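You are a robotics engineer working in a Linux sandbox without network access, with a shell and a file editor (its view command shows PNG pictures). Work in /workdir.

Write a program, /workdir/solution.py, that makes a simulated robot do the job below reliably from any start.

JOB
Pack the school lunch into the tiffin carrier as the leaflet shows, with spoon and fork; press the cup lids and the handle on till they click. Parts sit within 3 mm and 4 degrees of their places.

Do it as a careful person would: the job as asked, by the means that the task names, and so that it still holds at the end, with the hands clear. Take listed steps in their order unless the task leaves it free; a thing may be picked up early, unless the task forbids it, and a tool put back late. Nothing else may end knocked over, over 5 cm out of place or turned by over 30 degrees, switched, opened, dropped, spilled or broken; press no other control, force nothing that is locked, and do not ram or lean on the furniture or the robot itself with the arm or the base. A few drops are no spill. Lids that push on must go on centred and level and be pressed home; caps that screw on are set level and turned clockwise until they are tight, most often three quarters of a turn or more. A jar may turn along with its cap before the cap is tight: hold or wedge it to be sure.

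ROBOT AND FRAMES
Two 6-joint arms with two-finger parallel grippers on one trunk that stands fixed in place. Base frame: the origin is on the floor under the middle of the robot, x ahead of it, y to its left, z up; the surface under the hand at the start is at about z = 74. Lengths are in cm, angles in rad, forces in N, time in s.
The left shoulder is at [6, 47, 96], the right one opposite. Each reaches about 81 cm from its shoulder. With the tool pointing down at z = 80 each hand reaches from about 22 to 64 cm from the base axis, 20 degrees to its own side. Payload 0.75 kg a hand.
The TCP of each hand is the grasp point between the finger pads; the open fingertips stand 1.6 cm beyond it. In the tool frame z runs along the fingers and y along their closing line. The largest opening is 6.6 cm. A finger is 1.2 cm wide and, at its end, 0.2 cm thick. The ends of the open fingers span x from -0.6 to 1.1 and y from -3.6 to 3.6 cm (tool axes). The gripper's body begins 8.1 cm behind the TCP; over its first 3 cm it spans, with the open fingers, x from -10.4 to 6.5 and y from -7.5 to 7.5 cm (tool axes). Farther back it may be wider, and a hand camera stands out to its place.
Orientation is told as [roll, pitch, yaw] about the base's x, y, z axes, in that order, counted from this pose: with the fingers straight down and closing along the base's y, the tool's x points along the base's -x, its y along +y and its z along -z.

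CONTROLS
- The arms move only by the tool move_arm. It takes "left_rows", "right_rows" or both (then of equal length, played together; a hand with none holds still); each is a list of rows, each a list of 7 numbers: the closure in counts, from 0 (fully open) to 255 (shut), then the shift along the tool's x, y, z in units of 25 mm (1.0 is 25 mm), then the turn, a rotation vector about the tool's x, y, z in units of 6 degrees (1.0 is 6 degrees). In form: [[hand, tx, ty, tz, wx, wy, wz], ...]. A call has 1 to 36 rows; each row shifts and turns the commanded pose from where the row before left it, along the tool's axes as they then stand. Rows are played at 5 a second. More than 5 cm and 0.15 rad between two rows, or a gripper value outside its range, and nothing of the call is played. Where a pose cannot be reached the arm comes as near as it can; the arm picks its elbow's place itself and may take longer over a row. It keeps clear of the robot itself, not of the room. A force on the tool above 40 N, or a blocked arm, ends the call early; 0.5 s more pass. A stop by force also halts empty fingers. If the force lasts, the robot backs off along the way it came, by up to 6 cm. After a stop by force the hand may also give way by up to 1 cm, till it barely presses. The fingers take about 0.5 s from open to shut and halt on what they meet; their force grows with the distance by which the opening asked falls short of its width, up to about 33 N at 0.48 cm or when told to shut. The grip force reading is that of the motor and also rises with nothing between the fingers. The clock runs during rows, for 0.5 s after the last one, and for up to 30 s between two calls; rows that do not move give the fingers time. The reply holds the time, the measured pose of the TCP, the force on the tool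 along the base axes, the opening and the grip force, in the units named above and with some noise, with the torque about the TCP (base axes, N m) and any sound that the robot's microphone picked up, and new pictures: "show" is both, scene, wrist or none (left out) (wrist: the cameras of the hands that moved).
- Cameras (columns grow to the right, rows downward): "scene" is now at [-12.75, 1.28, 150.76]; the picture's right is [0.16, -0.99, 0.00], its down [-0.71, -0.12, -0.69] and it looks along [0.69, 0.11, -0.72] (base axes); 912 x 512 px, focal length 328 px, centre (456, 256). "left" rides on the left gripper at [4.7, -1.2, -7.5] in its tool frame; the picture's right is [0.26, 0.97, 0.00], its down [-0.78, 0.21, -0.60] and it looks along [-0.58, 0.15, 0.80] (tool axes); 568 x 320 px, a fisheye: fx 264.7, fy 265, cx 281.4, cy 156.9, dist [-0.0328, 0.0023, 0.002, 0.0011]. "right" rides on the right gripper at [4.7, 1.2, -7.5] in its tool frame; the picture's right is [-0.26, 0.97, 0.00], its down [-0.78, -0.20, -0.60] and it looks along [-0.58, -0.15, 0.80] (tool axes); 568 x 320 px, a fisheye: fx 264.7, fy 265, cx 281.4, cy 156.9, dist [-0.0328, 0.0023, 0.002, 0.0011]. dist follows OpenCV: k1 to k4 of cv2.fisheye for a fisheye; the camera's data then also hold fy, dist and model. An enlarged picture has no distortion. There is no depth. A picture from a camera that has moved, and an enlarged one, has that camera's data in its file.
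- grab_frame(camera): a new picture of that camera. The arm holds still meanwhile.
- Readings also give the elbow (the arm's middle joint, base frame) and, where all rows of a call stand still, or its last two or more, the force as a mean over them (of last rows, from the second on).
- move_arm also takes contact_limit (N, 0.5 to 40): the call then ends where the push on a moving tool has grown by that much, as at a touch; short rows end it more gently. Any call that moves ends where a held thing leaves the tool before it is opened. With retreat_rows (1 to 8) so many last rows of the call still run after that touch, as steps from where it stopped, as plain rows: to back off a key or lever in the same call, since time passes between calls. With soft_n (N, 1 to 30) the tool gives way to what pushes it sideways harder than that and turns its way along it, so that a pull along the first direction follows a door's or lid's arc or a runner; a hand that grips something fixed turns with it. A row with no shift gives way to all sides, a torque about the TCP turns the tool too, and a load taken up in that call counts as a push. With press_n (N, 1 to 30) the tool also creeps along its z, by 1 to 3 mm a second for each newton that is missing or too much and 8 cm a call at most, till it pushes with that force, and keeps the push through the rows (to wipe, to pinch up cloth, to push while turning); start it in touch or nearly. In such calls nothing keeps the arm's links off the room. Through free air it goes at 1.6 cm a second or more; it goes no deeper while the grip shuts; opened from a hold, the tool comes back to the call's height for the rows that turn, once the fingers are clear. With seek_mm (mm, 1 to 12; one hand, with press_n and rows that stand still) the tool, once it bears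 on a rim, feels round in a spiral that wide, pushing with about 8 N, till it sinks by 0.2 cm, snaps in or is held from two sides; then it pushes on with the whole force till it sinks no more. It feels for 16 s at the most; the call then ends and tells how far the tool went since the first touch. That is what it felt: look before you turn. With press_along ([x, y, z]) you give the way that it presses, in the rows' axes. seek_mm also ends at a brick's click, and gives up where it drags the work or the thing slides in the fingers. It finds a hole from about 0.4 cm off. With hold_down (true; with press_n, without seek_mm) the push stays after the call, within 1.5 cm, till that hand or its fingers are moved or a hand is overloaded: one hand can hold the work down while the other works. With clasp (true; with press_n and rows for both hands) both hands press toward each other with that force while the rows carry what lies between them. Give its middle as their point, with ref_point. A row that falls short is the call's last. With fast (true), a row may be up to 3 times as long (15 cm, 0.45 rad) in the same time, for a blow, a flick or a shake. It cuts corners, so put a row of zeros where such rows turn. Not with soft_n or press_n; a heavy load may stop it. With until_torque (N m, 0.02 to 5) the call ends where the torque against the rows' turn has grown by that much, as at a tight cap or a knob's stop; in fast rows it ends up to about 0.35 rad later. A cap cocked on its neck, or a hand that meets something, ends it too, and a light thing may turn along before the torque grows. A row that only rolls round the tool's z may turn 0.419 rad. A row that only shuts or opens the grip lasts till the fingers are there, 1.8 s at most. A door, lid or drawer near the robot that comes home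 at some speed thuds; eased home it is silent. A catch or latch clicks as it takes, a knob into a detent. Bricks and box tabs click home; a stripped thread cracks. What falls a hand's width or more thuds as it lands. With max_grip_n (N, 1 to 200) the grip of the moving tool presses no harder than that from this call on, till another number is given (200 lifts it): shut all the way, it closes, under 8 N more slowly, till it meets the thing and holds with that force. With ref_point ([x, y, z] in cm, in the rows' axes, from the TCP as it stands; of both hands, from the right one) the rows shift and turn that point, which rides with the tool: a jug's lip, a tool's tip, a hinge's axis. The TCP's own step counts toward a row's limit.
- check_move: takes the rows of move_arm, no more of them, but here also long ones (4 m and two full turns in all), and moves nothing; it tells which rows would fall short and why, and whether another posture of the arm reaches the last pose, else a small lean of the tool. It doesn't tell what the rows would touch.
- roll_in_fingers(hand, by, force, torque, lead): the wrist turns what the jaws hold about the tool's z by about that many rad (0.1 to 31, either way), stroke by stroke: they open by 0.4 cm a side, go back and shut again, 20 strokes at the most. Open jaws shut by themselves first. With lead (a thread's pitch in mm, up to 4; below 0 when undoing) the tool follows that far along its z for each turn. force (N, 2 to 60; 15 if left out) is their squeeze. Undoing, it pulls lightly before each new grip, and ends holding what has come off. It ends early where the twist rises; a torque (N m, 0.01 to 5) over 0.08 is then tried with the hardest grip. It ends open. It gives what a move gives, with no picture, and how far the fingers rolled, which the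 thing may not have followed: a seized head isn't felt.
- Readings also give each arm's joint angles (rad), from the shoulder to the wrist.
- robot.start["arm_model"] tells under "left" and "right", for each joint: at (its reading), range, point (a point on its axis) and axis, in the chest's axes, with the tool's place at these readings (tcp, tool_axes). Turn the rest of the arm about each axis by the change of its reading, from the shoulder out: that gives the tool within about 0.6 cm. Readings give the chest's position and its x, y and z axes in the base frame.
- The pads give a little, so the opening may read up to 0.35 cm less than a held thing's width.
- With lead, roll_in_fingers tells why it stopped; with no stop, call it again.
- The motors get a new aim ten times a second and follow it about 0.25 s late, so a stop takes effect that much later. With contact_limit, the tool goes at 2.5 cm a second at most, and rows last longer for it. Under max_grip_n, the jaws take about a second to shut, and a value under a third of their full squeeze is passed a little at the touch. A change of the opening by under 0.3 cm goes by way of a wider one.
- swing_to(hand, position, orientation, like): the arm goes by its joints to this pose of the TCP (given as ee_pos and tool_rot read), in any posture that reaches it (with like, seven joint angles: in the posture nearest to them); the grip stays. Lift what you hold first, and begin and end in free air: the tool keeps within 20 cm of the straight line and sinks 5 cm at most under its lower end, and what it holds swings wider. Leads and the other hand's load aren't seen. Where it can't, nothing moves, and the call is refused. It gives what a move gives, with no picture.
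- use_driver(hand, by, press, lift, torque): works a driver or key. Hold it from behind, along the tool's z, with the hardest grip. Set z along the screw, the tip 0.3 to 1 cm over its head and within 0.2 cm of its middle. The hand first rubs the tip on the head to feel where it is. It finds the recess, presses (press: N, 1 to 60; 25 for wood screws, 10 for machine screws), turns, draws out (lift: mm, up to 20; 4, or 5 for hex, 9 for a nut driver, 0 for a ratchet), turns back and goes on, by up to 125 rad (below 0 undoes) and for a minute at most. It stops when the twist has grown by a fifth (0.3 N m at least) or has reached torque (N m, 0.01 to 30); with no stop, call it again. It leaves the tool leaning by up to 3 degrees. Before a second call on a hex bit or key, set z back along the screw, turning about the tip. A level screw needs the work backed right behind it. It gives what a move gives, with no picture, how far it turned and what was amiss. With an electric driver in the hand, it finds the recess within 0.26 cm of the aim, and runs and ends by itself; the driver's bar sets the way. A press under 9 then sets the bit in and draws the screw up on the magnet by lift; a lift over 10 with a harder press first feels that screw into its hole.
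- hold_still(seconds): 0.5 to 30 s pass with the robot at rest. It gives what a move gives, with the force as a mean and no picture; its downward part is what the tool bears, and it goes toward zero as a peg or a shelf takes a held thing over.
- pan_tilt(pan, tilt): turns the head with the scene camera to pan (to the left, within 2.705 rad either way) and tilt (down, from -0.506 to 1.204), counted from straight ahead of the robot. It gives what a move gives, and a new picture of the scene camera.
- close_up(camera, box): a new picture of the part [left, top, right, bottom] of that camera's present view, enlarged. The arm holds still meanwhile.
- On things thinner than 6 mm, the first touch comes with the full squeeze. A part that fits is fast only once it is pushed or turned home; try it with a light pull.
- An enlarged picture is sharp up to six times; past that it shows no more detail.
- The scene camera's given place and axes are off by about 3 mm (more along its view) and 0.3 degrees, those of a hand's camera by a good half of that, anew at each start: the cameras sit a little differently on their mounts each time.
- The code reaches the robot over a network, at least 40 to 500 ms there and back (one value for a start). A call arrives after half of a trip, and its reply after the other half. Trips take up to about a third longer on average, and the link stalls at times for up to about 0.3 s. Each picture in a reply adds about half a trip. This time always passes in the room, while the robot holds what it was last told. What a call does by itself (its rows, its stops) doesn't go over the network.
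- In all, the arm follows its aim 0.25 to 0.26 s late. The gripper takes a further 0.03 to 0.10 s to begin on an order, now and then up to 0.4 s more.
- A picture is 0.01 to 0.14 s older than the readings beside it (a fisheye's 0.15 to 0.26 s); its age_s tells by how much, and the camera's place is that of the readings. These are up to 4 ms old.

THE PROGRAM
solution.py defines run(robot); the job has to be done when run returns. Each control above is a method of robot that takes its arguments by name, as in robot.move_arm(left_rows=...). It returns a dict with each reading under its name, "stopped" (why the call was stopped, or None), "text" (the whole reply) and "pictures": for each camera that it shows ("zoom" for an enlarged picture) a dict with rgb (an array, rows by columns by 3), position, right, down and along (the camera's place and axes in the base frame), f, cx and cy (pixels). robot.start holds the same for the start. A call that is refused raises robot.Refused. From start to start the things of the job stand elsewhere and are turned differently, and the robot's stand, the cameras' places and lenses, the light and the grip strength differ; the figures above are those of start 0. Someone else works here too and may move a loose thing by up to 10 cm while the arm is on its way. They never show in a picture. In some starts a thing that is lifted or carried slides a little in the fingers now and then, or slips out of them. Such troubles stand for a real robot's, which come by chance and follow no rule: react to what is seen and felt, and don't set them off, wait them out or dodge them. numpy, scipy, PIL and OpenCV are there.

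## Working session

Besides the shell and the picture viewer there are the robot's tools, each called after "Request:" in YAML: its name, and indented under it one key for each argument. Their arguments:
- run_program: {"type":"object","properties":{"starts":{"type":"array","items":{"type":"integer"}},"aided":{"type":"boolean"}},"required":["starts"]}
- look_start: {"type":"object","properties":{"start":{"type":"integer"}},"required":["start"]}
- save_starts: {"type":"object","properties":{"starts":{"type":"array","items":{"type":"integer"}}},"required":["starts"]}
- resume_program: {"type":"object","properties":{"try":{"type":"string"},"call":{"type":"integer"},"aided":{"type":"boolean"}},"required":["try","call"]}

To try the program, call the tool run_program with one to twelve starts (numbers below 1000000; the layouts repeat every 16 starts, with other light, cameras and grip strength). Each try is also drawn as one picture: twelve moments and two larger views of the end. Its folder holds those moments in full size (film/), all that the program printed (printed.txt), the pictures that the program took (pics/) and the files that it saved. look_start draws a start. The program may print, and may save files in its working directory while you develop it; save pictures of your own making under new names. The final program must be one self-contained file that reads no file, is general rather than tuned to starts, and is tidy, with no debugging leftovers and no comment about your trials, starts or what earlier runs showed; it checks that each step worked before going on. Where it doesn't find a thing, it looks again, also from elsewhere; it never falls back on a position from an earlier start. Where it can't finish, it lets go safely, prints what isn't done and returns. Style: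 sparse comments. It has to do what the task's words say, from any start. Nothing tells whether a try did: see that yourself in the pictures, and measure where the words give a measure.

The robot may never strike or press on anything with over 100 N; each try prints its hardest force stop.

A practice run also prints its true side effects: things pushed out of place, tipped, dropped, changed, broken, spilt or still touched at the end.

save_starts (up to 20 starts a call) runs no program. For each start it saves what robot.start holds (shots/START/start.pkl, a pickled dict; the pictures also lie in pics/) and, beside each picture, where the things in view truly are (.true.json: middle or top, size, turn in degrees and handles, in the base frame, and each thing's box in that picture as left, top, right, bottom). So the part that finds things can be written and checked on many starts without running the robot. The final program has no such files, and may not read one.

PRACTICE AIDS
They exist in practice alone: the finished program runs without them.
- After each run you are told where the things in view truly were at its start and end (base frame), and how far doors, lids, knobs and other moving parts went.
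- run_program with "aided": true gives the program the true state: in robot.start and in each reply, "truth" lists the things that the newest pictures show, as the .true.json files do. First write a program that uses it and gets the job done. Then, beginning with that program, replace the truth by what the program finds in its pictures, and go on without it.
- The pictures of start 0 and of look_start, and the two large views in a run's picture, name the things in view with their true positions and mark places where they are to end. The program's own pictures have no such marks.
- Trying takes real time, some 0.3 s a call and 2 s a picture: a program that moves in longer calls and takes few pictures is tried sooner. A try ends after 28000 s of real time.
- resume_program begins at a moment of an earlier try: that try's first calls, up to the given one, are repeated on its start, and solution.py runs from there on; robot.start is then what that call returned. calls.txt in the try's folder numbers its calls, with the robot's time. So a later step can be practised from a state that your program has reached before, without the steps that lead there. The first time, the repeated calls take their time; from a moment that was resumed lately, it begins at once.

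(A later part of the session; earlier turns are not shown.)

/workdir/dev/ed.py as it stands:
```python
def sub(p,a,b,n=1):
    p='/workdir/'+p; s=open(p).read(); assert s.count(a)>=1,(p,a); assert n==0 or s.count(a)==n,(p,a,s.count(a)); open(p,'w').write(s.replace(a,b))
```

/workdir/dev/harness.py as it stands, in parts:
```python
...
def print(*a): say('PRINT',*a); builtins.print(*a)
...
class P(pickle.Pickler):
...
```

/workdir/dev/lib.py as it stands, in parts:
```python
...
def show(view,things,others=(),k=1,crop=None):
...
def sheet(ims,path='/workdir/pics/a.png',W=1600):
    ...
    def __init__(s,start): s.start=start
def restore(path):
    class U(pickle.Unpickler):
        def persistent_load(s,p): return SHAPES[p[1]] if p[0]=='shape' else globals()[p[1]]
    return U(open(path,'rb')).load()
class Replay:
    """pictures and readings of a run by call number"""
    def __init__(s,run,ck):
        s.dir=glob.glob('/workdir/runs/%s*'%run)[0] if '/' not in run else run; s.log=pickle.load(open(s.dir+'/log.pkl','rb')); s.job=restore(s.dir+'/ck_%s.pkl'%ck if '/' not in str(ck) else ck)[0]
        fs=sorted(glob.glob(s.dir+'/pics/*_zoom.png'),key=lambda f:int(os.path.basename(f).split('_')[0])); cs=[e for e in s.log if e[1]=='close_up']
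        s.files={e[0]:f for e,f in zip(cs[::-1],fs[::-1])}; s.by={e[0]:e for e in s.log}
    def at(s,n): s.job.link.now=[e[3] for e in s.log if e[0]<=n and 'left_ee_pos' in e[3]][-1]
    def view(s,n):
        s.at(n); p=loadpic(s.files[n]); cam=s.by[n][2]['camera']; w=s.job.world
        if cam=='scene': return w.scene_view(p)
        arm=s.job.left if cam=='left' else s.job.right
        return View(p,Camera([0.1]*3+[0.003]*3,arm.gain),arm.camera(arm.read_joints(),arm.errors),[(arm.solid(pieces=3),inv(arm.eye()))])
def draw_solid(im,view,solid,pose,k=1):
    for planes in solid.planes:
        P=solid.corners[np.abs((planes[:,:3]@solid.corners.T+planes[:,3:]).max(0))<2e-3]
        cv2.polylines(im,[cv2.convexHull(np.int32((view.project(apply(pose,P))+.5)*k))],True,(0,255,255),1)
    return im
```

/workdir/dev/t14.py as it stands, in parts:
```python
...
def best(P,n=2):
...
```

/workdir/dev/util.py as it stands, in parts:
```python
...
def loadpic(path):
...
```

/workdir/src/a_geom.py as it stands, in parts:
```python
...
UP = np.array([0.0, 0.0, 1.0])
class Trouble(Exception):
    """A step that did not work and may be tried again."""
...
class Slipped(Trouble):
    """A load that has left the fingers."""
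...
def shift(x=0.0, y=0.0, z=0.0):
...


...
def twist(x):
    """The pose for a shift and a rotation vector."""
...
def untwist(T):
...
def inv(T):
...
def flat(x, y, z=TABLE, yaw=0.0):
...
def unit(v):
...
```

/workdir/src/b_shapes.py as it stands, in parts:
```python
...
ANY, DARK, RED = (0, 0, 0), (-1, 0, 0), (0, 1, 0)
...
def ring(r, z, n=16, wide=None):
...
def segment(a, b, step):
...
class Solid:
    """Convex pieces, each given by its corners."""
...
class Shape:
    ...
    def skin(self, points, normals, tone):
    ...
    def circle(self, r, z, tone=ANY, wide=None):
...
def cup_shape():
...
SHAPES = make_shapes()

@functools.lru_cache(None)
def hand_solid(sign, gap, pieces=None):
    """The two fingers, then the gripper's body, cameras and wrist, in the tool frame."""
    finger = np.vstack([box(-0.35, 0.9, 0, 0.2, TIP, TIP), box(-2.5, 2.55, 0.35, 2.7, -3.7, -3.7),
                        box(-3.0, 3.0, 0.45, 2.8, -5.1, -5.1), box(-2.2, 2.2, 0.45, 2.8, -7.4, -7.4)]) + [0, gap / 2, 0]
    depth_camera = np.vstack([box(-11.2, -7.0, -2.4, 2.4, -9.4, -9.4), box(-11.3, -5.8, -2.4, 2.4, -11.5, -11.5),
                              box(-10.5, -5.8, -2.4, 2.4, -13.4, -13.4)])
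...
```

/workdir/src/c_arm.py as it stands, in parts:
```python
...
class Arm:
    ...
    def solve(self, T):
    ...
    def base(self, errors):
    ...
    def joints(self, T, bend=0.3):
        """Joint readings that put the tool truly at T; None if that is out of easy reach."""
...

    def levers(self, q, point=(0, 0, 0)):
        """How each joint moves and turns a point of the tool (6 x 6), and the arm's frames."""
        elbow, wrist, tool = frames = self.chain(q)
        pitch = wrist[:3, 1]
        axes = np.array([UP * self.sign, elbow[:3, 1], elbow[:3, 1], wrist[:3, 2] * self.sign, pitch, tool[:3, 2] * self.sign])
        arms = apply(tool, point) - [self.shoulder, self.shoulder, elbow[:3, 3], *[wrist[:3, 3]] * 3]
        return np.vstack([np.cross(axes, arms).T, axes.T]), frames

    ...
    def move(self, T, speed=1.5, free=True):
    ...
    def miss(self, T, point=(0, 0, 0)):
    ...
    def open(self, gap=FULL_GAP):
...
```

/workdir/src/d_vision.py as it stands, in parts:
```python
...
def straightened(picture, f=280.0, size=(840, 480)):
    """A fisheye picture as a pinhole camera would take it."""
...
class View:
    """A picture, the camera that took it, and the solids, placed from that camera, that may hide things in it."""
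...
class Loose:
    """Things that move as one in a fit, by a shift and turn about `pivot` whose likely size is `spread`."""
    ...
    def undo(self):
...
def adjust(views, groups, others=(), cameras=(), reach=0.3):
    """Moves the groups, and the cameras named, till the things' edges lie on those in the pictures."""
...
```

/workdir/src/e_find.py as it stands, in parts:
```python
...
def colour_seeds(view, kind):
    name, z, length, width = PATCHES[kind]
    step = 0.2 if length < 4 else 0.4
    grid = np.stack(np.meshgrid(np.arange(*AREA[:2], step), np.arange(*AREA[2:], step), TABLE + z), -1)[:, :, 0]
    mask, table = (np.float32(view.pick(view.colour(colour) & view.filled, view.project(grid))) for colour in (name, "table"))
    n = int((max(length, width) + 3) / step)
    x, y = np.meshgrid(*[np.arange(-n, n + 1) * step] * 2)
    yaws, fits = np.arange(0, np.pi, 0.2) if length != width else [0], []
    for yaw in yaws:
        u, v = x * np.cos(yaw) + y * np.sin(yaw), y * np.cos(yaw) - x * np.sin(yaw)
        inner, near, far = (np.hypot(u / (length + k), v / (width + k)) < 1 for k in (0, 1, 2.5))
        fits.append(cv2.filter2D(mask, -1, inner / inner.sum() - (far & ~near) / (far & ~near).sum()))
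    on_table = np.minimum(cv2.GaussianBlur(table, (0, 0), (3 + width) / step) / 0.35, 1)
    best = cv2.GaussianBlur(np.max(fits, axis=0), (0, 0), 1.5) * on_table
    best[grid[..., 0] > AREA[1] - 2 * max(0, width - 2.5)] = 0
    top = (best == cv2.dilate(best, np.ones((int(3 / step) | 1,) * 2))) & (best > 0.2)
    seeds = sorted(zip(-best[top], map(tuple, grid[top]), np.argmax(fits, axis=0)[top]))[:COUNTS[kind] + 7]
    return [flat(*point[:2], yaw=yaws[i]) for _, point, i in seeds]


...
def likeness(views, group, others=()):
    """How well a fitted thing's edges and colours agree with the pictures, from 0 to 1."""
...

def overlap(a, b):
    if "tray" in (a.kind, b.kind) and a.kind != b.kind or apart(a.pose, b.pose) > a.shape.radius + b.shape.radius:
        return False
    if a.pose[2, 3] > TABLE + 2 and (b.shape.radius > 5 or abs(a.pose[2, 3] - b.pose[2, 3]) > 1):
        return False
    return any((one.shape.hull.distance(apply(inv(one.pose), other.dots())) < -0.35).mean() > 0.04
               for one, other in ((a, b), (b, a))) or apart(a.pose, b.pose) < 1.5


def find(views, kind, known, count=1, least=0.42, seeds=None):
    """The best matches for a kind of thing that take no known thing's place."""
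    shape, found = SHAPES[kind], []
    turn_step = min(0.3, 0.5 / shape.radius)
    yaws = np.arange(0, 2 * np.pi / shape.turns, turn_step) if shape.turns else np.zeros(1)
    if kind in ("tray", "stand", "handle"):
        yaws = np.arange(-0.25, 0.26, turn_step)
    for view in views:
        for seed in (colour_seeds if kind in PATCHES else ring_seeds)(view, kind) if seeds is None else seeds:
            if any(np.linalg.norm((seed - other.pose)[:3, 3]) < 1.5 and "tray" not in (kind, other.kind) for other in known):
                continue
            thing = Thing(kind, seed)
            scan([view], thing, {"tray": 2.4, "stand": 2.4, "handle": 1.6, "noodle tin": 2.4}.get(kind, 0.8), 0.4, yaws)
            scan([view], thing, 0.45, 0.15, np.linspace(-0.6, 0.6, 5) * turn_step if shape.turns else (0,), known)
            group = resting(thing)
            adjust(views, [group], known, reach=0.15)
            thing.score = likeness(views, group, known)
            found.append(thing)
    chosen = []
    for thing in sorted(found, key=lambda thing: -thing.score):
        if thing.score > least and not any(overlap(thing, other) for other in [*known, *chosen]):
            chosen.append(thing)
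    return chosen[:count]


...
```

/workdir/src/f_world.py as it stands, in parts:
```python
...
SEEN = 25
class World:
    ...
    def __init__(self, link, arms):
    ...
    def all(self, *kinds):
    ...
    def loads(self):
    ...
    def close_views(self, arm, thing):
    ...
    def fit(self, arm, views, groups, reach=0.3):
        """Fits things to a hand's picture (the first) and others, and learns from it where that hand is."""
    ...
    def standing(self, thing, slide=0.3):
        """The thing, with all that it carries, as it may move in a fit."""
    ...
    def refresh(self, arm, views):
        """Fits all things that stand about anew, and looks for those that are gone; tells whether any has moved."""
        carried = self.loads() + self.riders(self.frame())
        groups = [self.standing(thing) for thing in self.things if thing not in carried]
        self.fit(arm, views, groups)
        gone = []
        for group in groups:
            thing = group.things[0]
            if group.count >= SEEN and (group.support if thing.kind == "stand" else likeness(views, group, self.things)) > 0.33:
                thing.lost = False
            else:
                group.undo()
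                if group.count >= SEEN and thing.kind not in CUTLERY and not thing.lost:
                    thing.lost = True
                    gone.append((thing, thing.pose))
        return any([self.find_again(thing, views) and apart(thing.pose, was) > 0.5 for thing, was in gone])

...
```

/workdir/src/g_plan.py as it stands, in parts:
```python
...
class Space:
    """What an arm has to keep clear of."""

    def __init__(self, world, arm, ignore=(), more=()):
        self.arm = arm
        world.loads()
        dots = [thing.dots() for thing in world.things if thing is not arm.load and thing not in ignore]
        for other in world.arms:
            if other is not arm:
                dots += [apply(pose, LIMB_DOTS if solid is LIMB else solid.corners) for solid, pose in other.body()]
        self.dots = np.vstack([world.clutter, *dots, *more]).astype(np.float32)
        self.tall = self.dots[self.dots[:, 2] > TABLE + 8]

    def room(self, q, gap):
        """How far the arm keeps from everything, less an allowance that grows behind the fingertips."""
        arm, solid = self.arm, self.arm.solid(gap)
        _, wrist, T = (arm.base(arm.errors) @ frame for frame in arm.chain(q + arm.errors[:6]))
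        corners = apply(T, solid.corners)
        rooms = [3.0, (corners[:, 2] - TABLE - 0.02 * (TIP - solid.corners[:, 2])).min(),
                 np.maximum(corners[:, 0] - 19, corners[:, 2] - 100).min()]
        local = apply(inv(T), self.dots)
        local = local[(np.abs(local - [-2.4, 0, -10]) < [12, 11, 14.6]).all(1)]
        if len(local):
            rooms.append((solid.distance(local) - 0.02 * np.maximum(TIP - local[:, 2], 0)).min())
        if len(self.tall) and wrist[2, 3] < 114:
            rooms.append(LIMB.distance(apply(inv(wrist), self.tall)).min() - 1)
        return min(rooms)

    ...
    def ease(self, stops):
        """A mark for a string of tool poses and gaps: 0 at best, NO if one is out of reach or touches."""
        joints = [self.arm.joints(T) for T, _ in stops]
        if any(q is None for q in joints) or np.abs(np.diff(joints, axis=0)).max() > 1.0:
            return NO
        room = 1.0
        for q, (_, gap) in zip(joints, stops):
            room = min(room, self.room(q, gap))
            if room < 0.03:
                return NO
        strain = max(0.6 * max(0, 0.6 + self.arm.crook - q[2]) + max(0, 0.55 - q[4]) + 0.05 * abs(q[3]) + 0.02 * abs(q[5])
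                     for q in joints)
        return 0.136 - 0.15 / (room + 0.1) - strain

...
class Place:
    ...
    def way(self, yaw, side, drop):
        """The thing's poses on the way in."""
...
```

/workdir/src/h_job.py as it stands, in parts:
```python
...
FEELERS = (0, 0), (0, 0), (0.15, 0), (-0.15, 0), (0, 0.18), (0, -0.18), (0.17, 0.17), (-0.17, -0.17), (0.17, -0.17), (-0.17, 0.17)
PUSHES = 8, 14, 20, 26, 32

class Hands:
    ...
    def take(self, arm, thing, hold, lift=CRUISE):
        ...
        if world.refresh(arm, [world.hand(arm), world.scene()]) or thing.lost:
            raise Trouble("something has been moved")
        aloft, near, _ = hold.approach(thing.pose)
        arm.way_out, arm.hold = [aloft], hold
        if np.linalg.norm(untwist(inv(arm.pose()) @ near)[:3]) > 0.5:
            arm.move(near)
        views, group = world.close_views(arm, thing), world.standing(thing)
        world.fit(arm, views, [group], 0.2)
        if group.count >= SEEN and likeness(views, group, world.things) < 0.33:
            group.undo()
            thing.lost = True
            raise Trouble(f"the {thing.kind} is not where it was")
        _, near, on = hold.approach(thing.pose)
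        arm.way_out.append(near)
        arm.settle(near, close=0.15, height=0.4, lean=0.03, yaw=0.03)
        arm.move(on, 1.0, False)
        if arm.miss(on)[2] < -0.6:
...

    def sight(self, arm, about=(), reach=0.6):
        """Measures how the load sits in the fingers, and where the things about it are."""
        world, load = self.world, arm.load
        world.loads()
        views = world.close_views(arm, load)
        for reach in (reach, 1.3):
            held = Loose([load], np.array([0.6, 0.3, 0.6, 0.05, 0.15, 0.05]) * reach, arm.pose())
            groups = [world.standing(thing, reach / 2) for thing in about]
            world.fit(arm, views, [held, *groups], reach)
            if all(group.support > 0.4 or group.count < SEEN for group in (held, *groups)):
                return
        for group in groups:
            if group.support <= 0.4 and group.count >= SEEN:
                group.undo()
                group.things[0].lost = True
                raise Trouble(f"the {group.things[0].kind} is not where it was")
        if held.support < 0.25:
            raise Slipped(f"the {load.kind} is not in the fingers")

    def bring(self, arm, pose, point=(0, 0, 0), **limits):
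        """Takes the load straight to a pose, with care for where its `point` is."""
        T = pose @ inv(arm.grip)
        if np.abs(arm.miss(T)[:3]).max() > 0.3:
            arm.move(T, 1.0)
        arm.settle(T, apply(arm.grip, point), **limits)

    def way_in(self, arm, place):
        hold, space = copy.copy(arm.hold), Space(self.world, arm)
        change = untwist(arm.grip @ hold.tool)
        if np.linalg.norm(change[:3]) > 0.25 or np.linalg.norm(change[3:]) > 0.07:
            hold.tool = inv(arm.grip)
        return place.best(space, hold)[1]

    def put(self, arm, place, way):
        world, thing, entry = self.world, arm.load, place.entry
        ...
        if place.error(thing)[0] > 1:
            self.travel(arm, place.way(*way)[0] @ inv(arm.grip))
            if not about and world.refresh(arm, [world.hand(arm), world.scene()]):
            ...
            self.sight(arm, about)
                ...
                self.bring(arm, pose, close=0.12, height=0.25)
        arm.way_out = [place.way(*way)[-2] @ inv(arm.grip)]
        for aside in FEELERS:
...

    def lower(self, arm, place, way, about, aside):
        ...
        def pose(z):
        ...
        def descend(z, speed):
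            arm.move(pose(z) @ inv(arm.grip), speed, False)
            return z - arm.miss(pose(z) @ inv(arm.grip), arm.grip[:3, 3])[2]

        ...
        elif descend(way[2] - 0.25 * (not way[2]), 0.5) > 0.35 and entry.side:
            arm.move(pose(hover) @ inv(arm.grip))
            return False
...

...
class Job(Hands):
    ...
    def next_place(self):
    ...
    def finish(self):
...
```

View /workdir/pics/a.png

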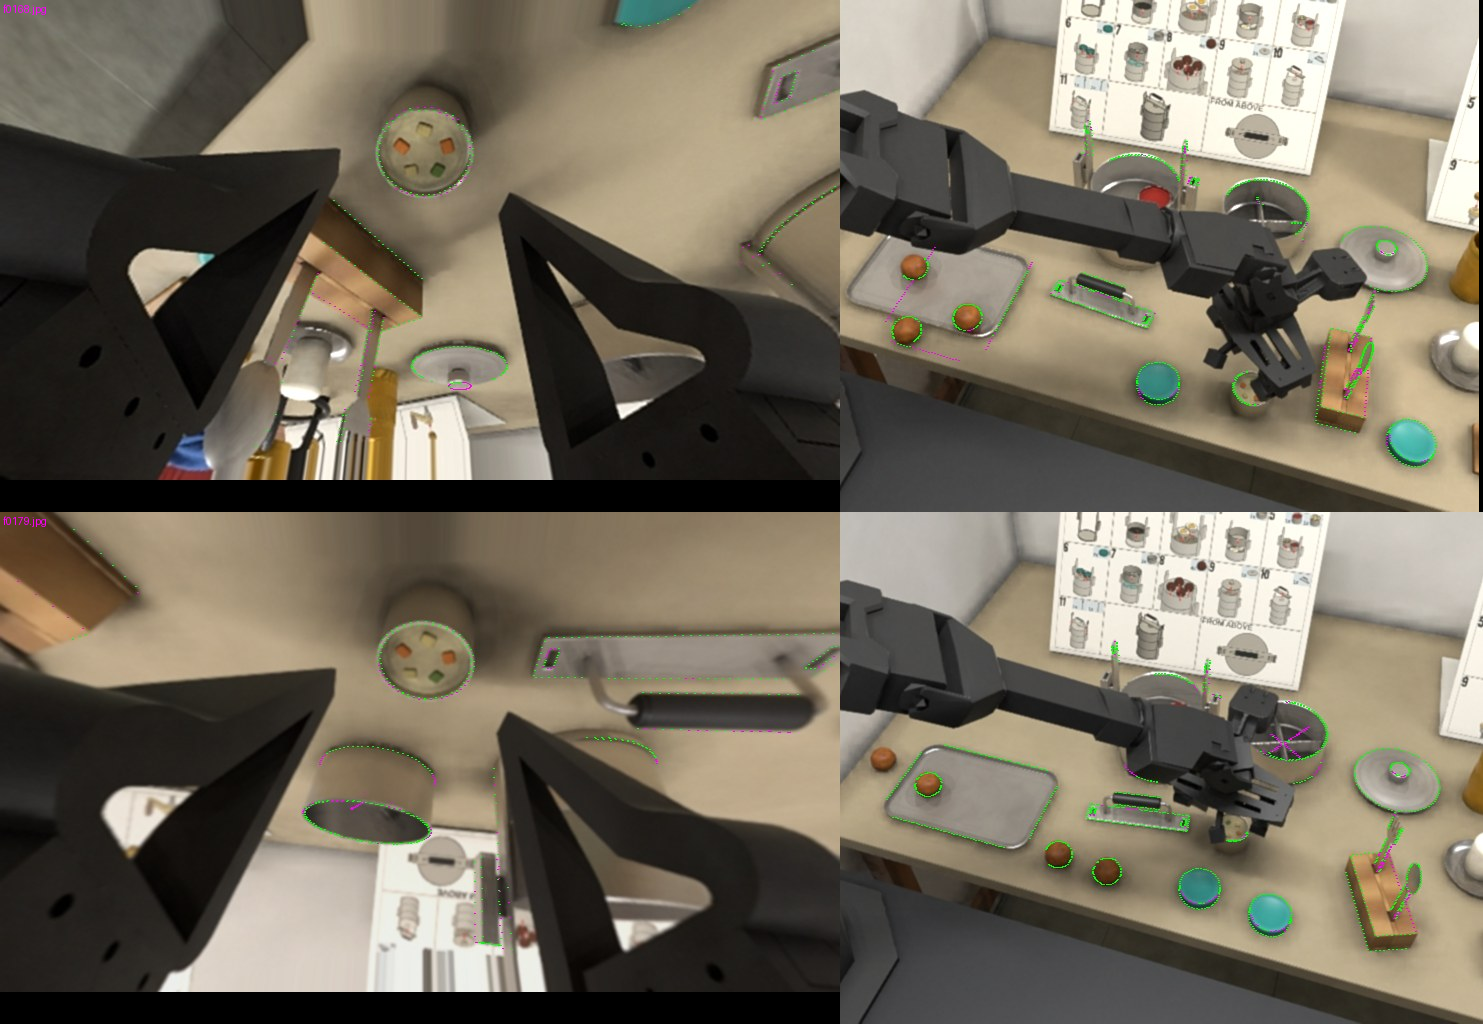

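```bash
cd /workdir/dev; python3 - <<'E'
from ed import sub
s=open('lib.py').read()
a=s.index('def restore('); b=s.index('def draw_solid(')
s=s[:a]+'''def restore(path):
    class U(pickle.Unpickler):
        def persistent_load(s,p):
            if p[0]=='solid': o=Solid.__new__(Solid); o.planes,o.corners=p[1:]; return o
            return SHAPES[p[1]] if p[0]=='shape' else globals()[p[1]](*p[2]) if p[0]=='tuple' else globals()[p[1]]
    return U(open(path,'rb')).load()
def rundir(run): return glob.glob('/workdir/runs/%s'%run+'*'*('_' not in run))[0]
def ck(run,n): return restore(rundir(run)+'/ck_%s.pkl'%n)[0]
def picture(run,call):
    f=glob.glob(rundir(run)+'/pics/%03d_*.png'%call)[0]; p=loadpic(f); return straightened(p) if 'dist' in p else p
def fitcase(run,n):
    """views, groups and things just before the fit at call n"""
    d=restore(rundir(run)+'/f%04d.pkl'%n); d['views']=[View(picture(run,v['call']),v['owner'],v['state'],v['blockers']) for v in d['views']]; return d
def fmt(T): x=untwist(T); return '[%.2f %.2f %.2f | %.1f %.1f %.1f]'%(*x[:3],*np.degrees(x[3:]))
'''+s[b:]
open('lib.py','w').write(s)
E
cat > t37.py <<'E'
from lib import *
J=ck('016_start6',70); L=J.left; P=J.next_place(); S=Space(J.world,L); h=L.hold
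print(P.kind,P.pose[:3,3],L.load is P.thing, P.best(S,h), J.way_in(L,P))
for T in P.way(0,0,0):
    for tool in (h.tool,inv(L.grip)):
        q=L.solve(inv(L.base(L.errors))@T@tool)
        print(None if q is None else (q-L.errors[:6], q[2]-L.errors[2]-L.crook, S.room(q-L.errors[:6],h.width)))
E
export OMP_NUM_THREADS=1 OPENBLAS_NUM_THREADS=1; python3 t37.py; ls ../runs/016_start6/pics | head -12 | tr '\n' ' '; grep -v TRUTH ../runs/016_start6/log.txt | awk '$1>=170 && $1<=203' | grep -v "settle\|  move" | cut -c1-220
```

```text
egg [56.41 22.81 77.19] True (np.float64(-0.65138258165262), (0.0, 0.0, 0)) (0.0, 0.0, 0)
(array([0.43, 1.07, 0.56, 0.01, 1.66, 0.43]), np.float64(0.36802605356198026), np.float64(0.16379147592105386))
(array([0.43, 1.21, 0.3 , 0.02, 1.83, 0.43]), np.float64(0.10805144728265073), np.float64(0.41628888560690136))
(array([0.43, 1.1 , 0.61, 0.01, 1.58, 0.43]), np.float64(0.41704003421230296), np.float64(0.14813038177734275))
(array([0.43, 1.21, 0.41, 0.02, 1.72, 0.42]), np.float64(0.2181095517169475), np.float64(0.15876963685454956))
000_left.json 000_left.png 000_right.json 000_right.png 000_scene.json 000_scene.png 003_scene.json 003_scene.png 004_zoom.json 004_zoom.png 007_right.json 007_right.png  170  328.7   fit f0170 cam [-0.08 -0.12 0.06 | -0.0 0.0 0.1] frame 0.70/400 [-0.01 0.02 0.00 | -0.0 0.0 0.2] plain tin 0.81/280 [0.09 -0.00 0.09 | 0.6 0.5 -0.0]
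 170  328.7   error plain tin [ 0.1  -0.01  0.09] aside 0.13 h 0.09 lean 0.8 yaw 0.0
 170  328.7 PLACED plain tin True try 1
 170  328.7 CHECKPOINT 170 done 4 cpu 80 16:58 MB 493
 171  358.1 TAKE right sauce cup [ 33.04 -16.59  73.98] lean 25 w 4.4/6.2
 175  366.0   fit f0175 cam [-0.07 0.09 -0.01 | -0.1 -0.0 -0.1] sauce cup 0.03/180 [-0.06 0.16 0.00 | -0.0 -0.0 0.0] tray 0.43/130 [-0.01 -0.02 -0.00 | -0.0 -0.0 -0.0]
 175  366.0 FIND sauce cup True [ 33.04 -16.59  73.98] -> [ 35.49 -14.92  74.08]
 175  366.0 PRINT Trying again: something has been moved.
 176  375.9 CHECKPOINT 176 done 4 cpu 107 16:59 MB 493
 176  375.9 TAKE right sauce cup [ 35.49 -14.92  74.08] lean 25 w 4.4/6.2
 180  404.1   fit f0180 cam [-0.17 -0.04 0.11 | 0.0 0.2 0.3] tray 0.37/155 [-0.01 0.01 0.00 | -0.0 0.0 0.0]
 183  407.7   fit f0183 cam [0.04 -0.04 0.03 | 0.0 0.0 0.0] sauce cup 0.81/180 [-0.02 -0.03 0.00 | -0.0 0.0 0.0]
 188  416.2   shut 4.32 10.3
 191  418.5   fit f0191 cam [-0.02 -0.00 0.01 | 0.0 -0.0 0.0] sauce cup 0.90/146 [0.03 0.10 -0.03 | -0.7 0.8 0.3]
 191  418.5   grip off [0.01 0.13 -0.11 | -0.6 0.7 0.3] gap 4.32
 191  418.5 PUT sauce cup [40.  9. 74.] way [5.06 0.   0.  ]
 194  423.9   fit f0194 cam [-0.01 -0.11 0.13 | 0.1 -0.1 0.0] tray 0.43/130 [0.00 -0.00 -0.00 | -0.0 -0.0 -0.1]
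 194  423.9 FIND stew cup False [45.74  2.35 73.99] -> [45.74  2.35 73.99]
 196  423.9   fit f0196 cam [0.00 0.02 -0.02 | -0.0 -0.0 -0.0] sauce cup 0.78/77 [0.06 -0.01 0.29 | -1.1 3.3 0.6]
 199  433.1   lower True (0, 0)
 202  441.1 CHECKPOINT 202 done 4 cpu 135 17:01 MB 493
 203  441.1 FIND stew cup True [45.74  2.35 73.99] -> [45.72  2.35 74.  ]
 203  441.1 TAKE left sauce cup [40.  9. 74.] lean 21 w 4.4/6.2
```

```bash
cd /workdir/dev; python3 - <<'E'
from ed import sub
sub('src/e_find.py','def overlap(a, b):','''def still_there(views, group, others):
    """Whether a known thing's edges show where it is expected, or else its edges and colours together."""
    return group.support > (0.3 if group.things[0].kind in ("stand", "tray") else 0.55) or likeness(views, group, others) > 0.33


def overlap(a, b):''')
sub('src/f_world.py','''(group.support if thing.kind == "stand" else likeness(views, group, self.things)) > 0.33:''','''still_there(views, group, self.things):''')
sub('src/h_job.py','''likeness(views, group, world.things) < 0.33:''','''not still_there(views, group, world.things):''')
sub('src/e_find.py','''    return [flat(*point[:2], yaw=yaws[i]) for _, point, i in seeds]''','''    turns = (0, np.pi / 2) if kind == "tray" else (0,)
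    return [flat(*point[:2], yaw=yaws[i] + more) for _, point, i in seeds[:len(seeds) // len(turns) + 1] for more in turns]''')
sub('src/e_find.py','''        yaws = np.arange(-0.25, 0.26, turn_step)''','''        yaws = np.arange(-0.35, 0.36, turn_step)''')
sub('src/g_plan.py','''    def __init__(self, world, arm, ignore=(), more=()):
        self.arm = arm''','''    def __init__(self, world, arm, ignore=(), more=(), give=0.0):
        self.arm, self.give = arm, give''')
sub('src/g_plan.py','        return min(rooms)','        return min(rooms) + self.give')
sub('src/g_plan.py','joints = [self.arm.joints(T) for T, _ in stops]','joints = [self.arm.joints(T, 0.3 - self.give) for T, _ in stops]')
sub('src/h_job.py','''        hold, space = copy.copy(arm.hold), Space(self.world, arm)
''','''        hold = copy.copy(arm.hold)
''')
sub('src/h_job.py','''        return place.best(space, hold)[1]''','''        return next(filter(None, (place.best(Space(self.world, arm, give=give), hold)[1] for give in (0, 0.15))), None)''')
sub('src/c_arm.py','''    def levers(self, q''','''    def carrying(self, pose):
        """The tool's pose that has the load at this pose; at the end of the arm's reach the load leans a little."""
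        pivot, axis = shift(*pose[:3, 3]), unit(np.cross(pose[:3, 3] - self.shoulder, UP))
        for lean in np.arange(0, 0.12, 0.01):
            T = pivot @ twist(np.r_[0, 0, 0, lean * axis]) @ inv(pivot) @ pose @ inv(self.grip)
            if self.joints(T) is not None:
                return T
        raise Trouble(f"the {self.load.kind} can't be brought to where it should go")

    def levers(self, q''')
sub('src/h_job.py','T = pose @ inv(arm.grip)','T = arm.carrying(pose)')
sub('src/h_job.py','place.way(*way)[0] @ inv(arm.grip)','arm.carrying(place.way(*way)[0])')
sub('src/h_job.py','place.way(*way)[-2] @ inv(arm.grip)','arm.carrying(place.way(*way)[-2])')
sub('src/h_job.py','''            arm.move(pose(z) @ inv(arm.grip), speed, False)
            return z - arm.miss(pose(z) @ inv(arm.grip), arm.grip[:3, 3])[2]''','''            T = arm.carrying(pose(z))
            arm.move(T, speed, False)
            return z - arm.miss(T, arm.grip[:3, 3])[2]''')
sub('src/h_job.py','arm.move(pose(hover) @ inv(arm.grip))','arm.move(arm.carrying(pose(hover)))')
s=open('/workdir/src/h_job.py').read()
a=s.index('    def sight('); b=s.index('    def bring(')
s=s[:a]+'''    def sight(self, arm, about=(), reach=0.5):
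        """Measures how the load sits in the fingers, and where the things about it are."""
        world, load = self.world, arm.load
        world.loads()
        views = world.close_views(arm, load)
        for doubt, reach in ((1, reach), (4, 0.7), (8, 1.4)):
            held = Loose([load], GRIP_SPREAD * doubt, arm.pose())
            groups = [world.standing(thing, 0.12 * doubt) for thing in about]
            world.fit(arm, views, [held, *groups], reach)
            slid = np.abs(held.errors / held.spread).max() > 2.5
            if not slid and all(group.support > 0.5 or group.count < SEEN for group in (held, *groups)):
                return
        for group in groups:
            if group.support < 0.35 and group.count >= SEEN:
                group.undo()
                group.things[0].lost = True
                raise Trouble(f"the {group.things[0].kind} is not where it was")
        if held.support < 0.25:
            raise Slipped(f"the {load.kind} is not in the fingers")

'''+s[b:]
open('/workdir/src/h_job.py','w').write(s)
sub('src/h_job.py','PUSHES = ','GRIP_SPREAD = np.array([0.15, 0.1, 0.15, 0.012, 0.02, 0.012])\nPUSHES = ')
E
cat > t38.py <<'E'
# cup: do bottom circle / skin show?  stand dims
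from lib import *
ims=[]
def cup(rb,zb):
    c=cup_shape(); c.circle(rb,zb); P=np.vstack([ring(2.2,z,90) for z in segment(.3,2.9,.35)]); c.skin(P,P*[1,1,0],ANY); return c.finish()
import re
for run in ('016_start3','016_start6','016_start12'):
    L=[l for l in open(rundir(run)+'/log.txt') if ' fit ' in l and '] sauce cup' in l]
    for l in L[:5]:
        n=int(l.split()[0]); d=fitcase(run,n); g=[g for g in d['groups'] if g.things[0].kind=='sauce cup'][0]; t=g.things[0]
        adjust(d['views'],d['groups'],d['things'],[d['views'][0].owner],.3); t.shape=cup(2.2,0)
        if len(ims)<16: ims+=[show(v,[t],d['things'],1.6 if v.size[0]<900 else 2,25) for v in d['views'][:1]]
sheet(ims)
E
export OMP_NUM_THREADS=1 OPENBLAS_NUM_THREADS=1; python3 t38.py
```

```text
Traceback (most recent call last):
  File "/workdir/dev/t38.py", line 10, in <module>
    n=int(l.split()[0]); d=fitcase(run,n); g=[g for g in d['groups'] if g.things[0].kind=='sauce cup'][0]; t=g.things[0]
                           ~~~~~~~^^^^^^^
  File "/workdir/dev/lib.py", line 50, in fitcase
    d=restore(rundir(run)+'/f%04d.pkl'%n); d['views']=[View(picture(run,v['call']),v['owner'],v['state'],v['blockers']) for v in d['views']]; return d
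                                                            ~~~~~~~^^^^^^^^^^^^^^^
  File "/workdir/dev/lib.py", line 47, in picture
    f=glob.glob(rundir(run)+'/pics/%03d_*.png'%call)[0]; p=loadpic(f); return straightened(p) if 'dist' in p else p
      ~~~~~~~~~~~~~~~~~~~~~~~~~~~~~~~~~~~~~~~~~~~~~~^^^
IndexError: list index out of range
```

View /workdir/pics/a.png

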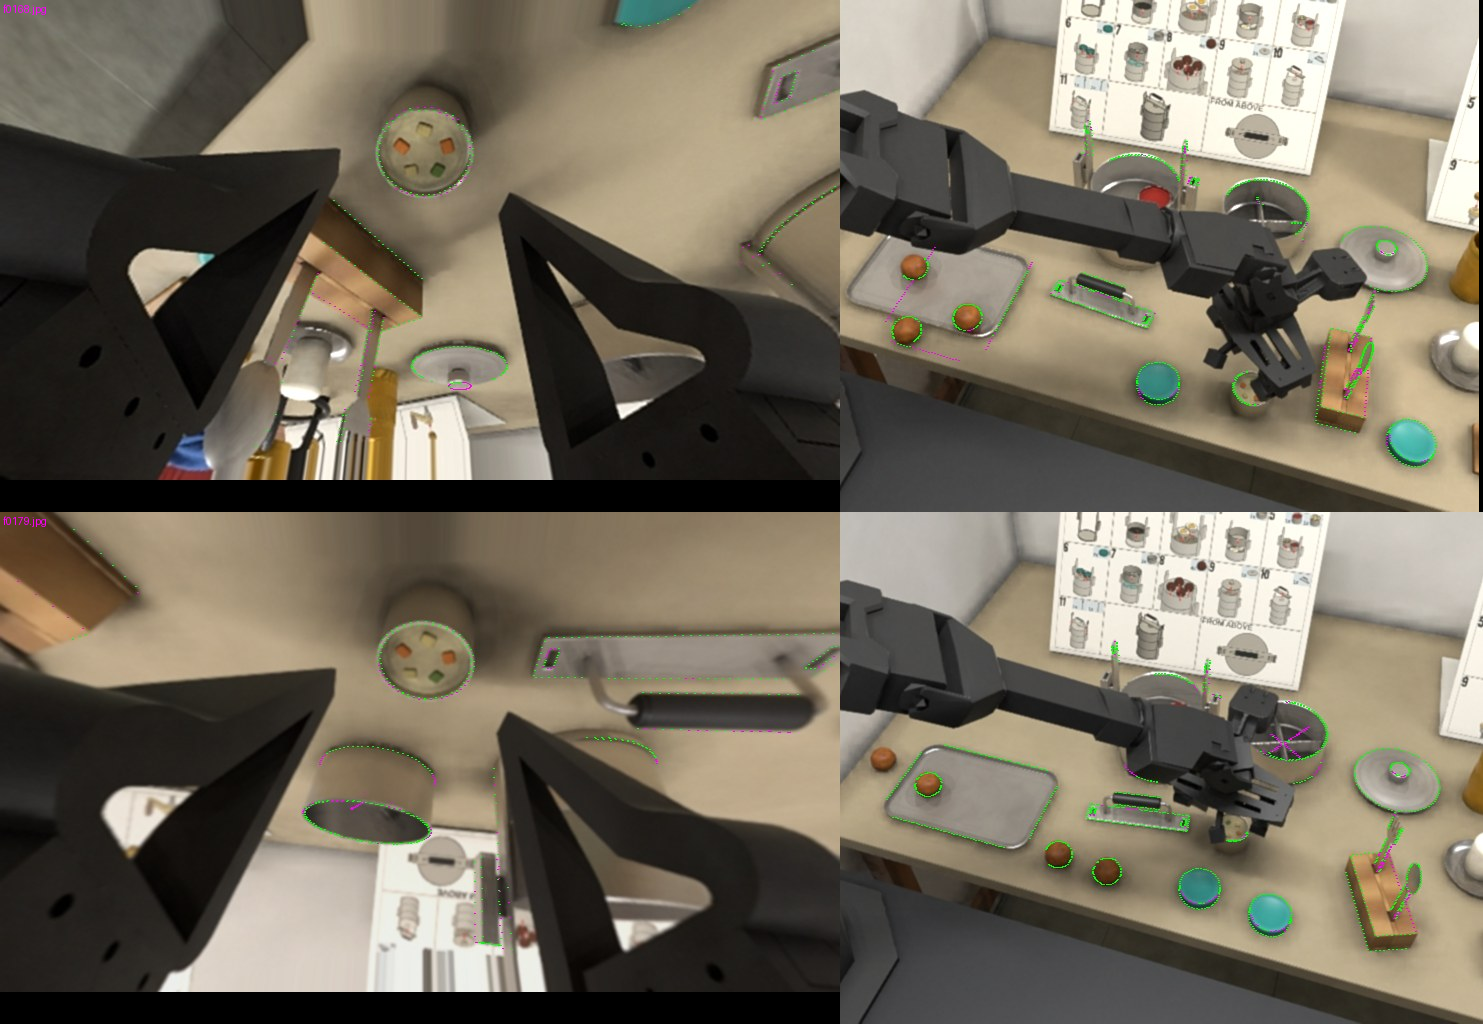

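```bash
cd /workdir/dev; python3 - <<'E'
from ed import sub
sub('dev/lib.py','''def picture(run,call):
    f=glob.glob(rundir(run)+'/pics/%03d_*.png'%call)[0]; p''','''@functools.lru_cache(None)
def picfiles(run):
    log=pickle.load(open(rundir(run)+'/log.pkl','rb')); cs=[e[0] for e in log if e[1] in('close_up','grab_frame','pan_tilt')]
    fs=sorted(glob.glob(rundir(run)+'/pics/*.png'),key=lambda f:int(os.path.basename(f).split('_')[0])); return dict(zip(cs[::-1],fs[::-1]))
def picture(run,call):
    f=picfiles(run)[call]; p''')
E
export OMP_NUM_THREADS=1 OPENBLAS_NUM_THREADS=1; python3 t38.py; grep -n "^1[0-9] \|^[0-9] " ../runs/016_start3/calls.txt | head -12
```

```text
1:1 2.5 s swing_to
2:2 4.2 s swing_to
3:3 5.5 s pan_tilt
4:4 6.1 s close_up
5:5 27.4 s move_arm
6:6 27.6 s grab_frame
7:7 32.3 s move_arm
8:8 32.4 s grab_frame
9:9 35.9 s move_arm
10:10 36.0 s grab_frame
11:11 39.4 s move_arm
12:12 39.5 s grab_frame
```

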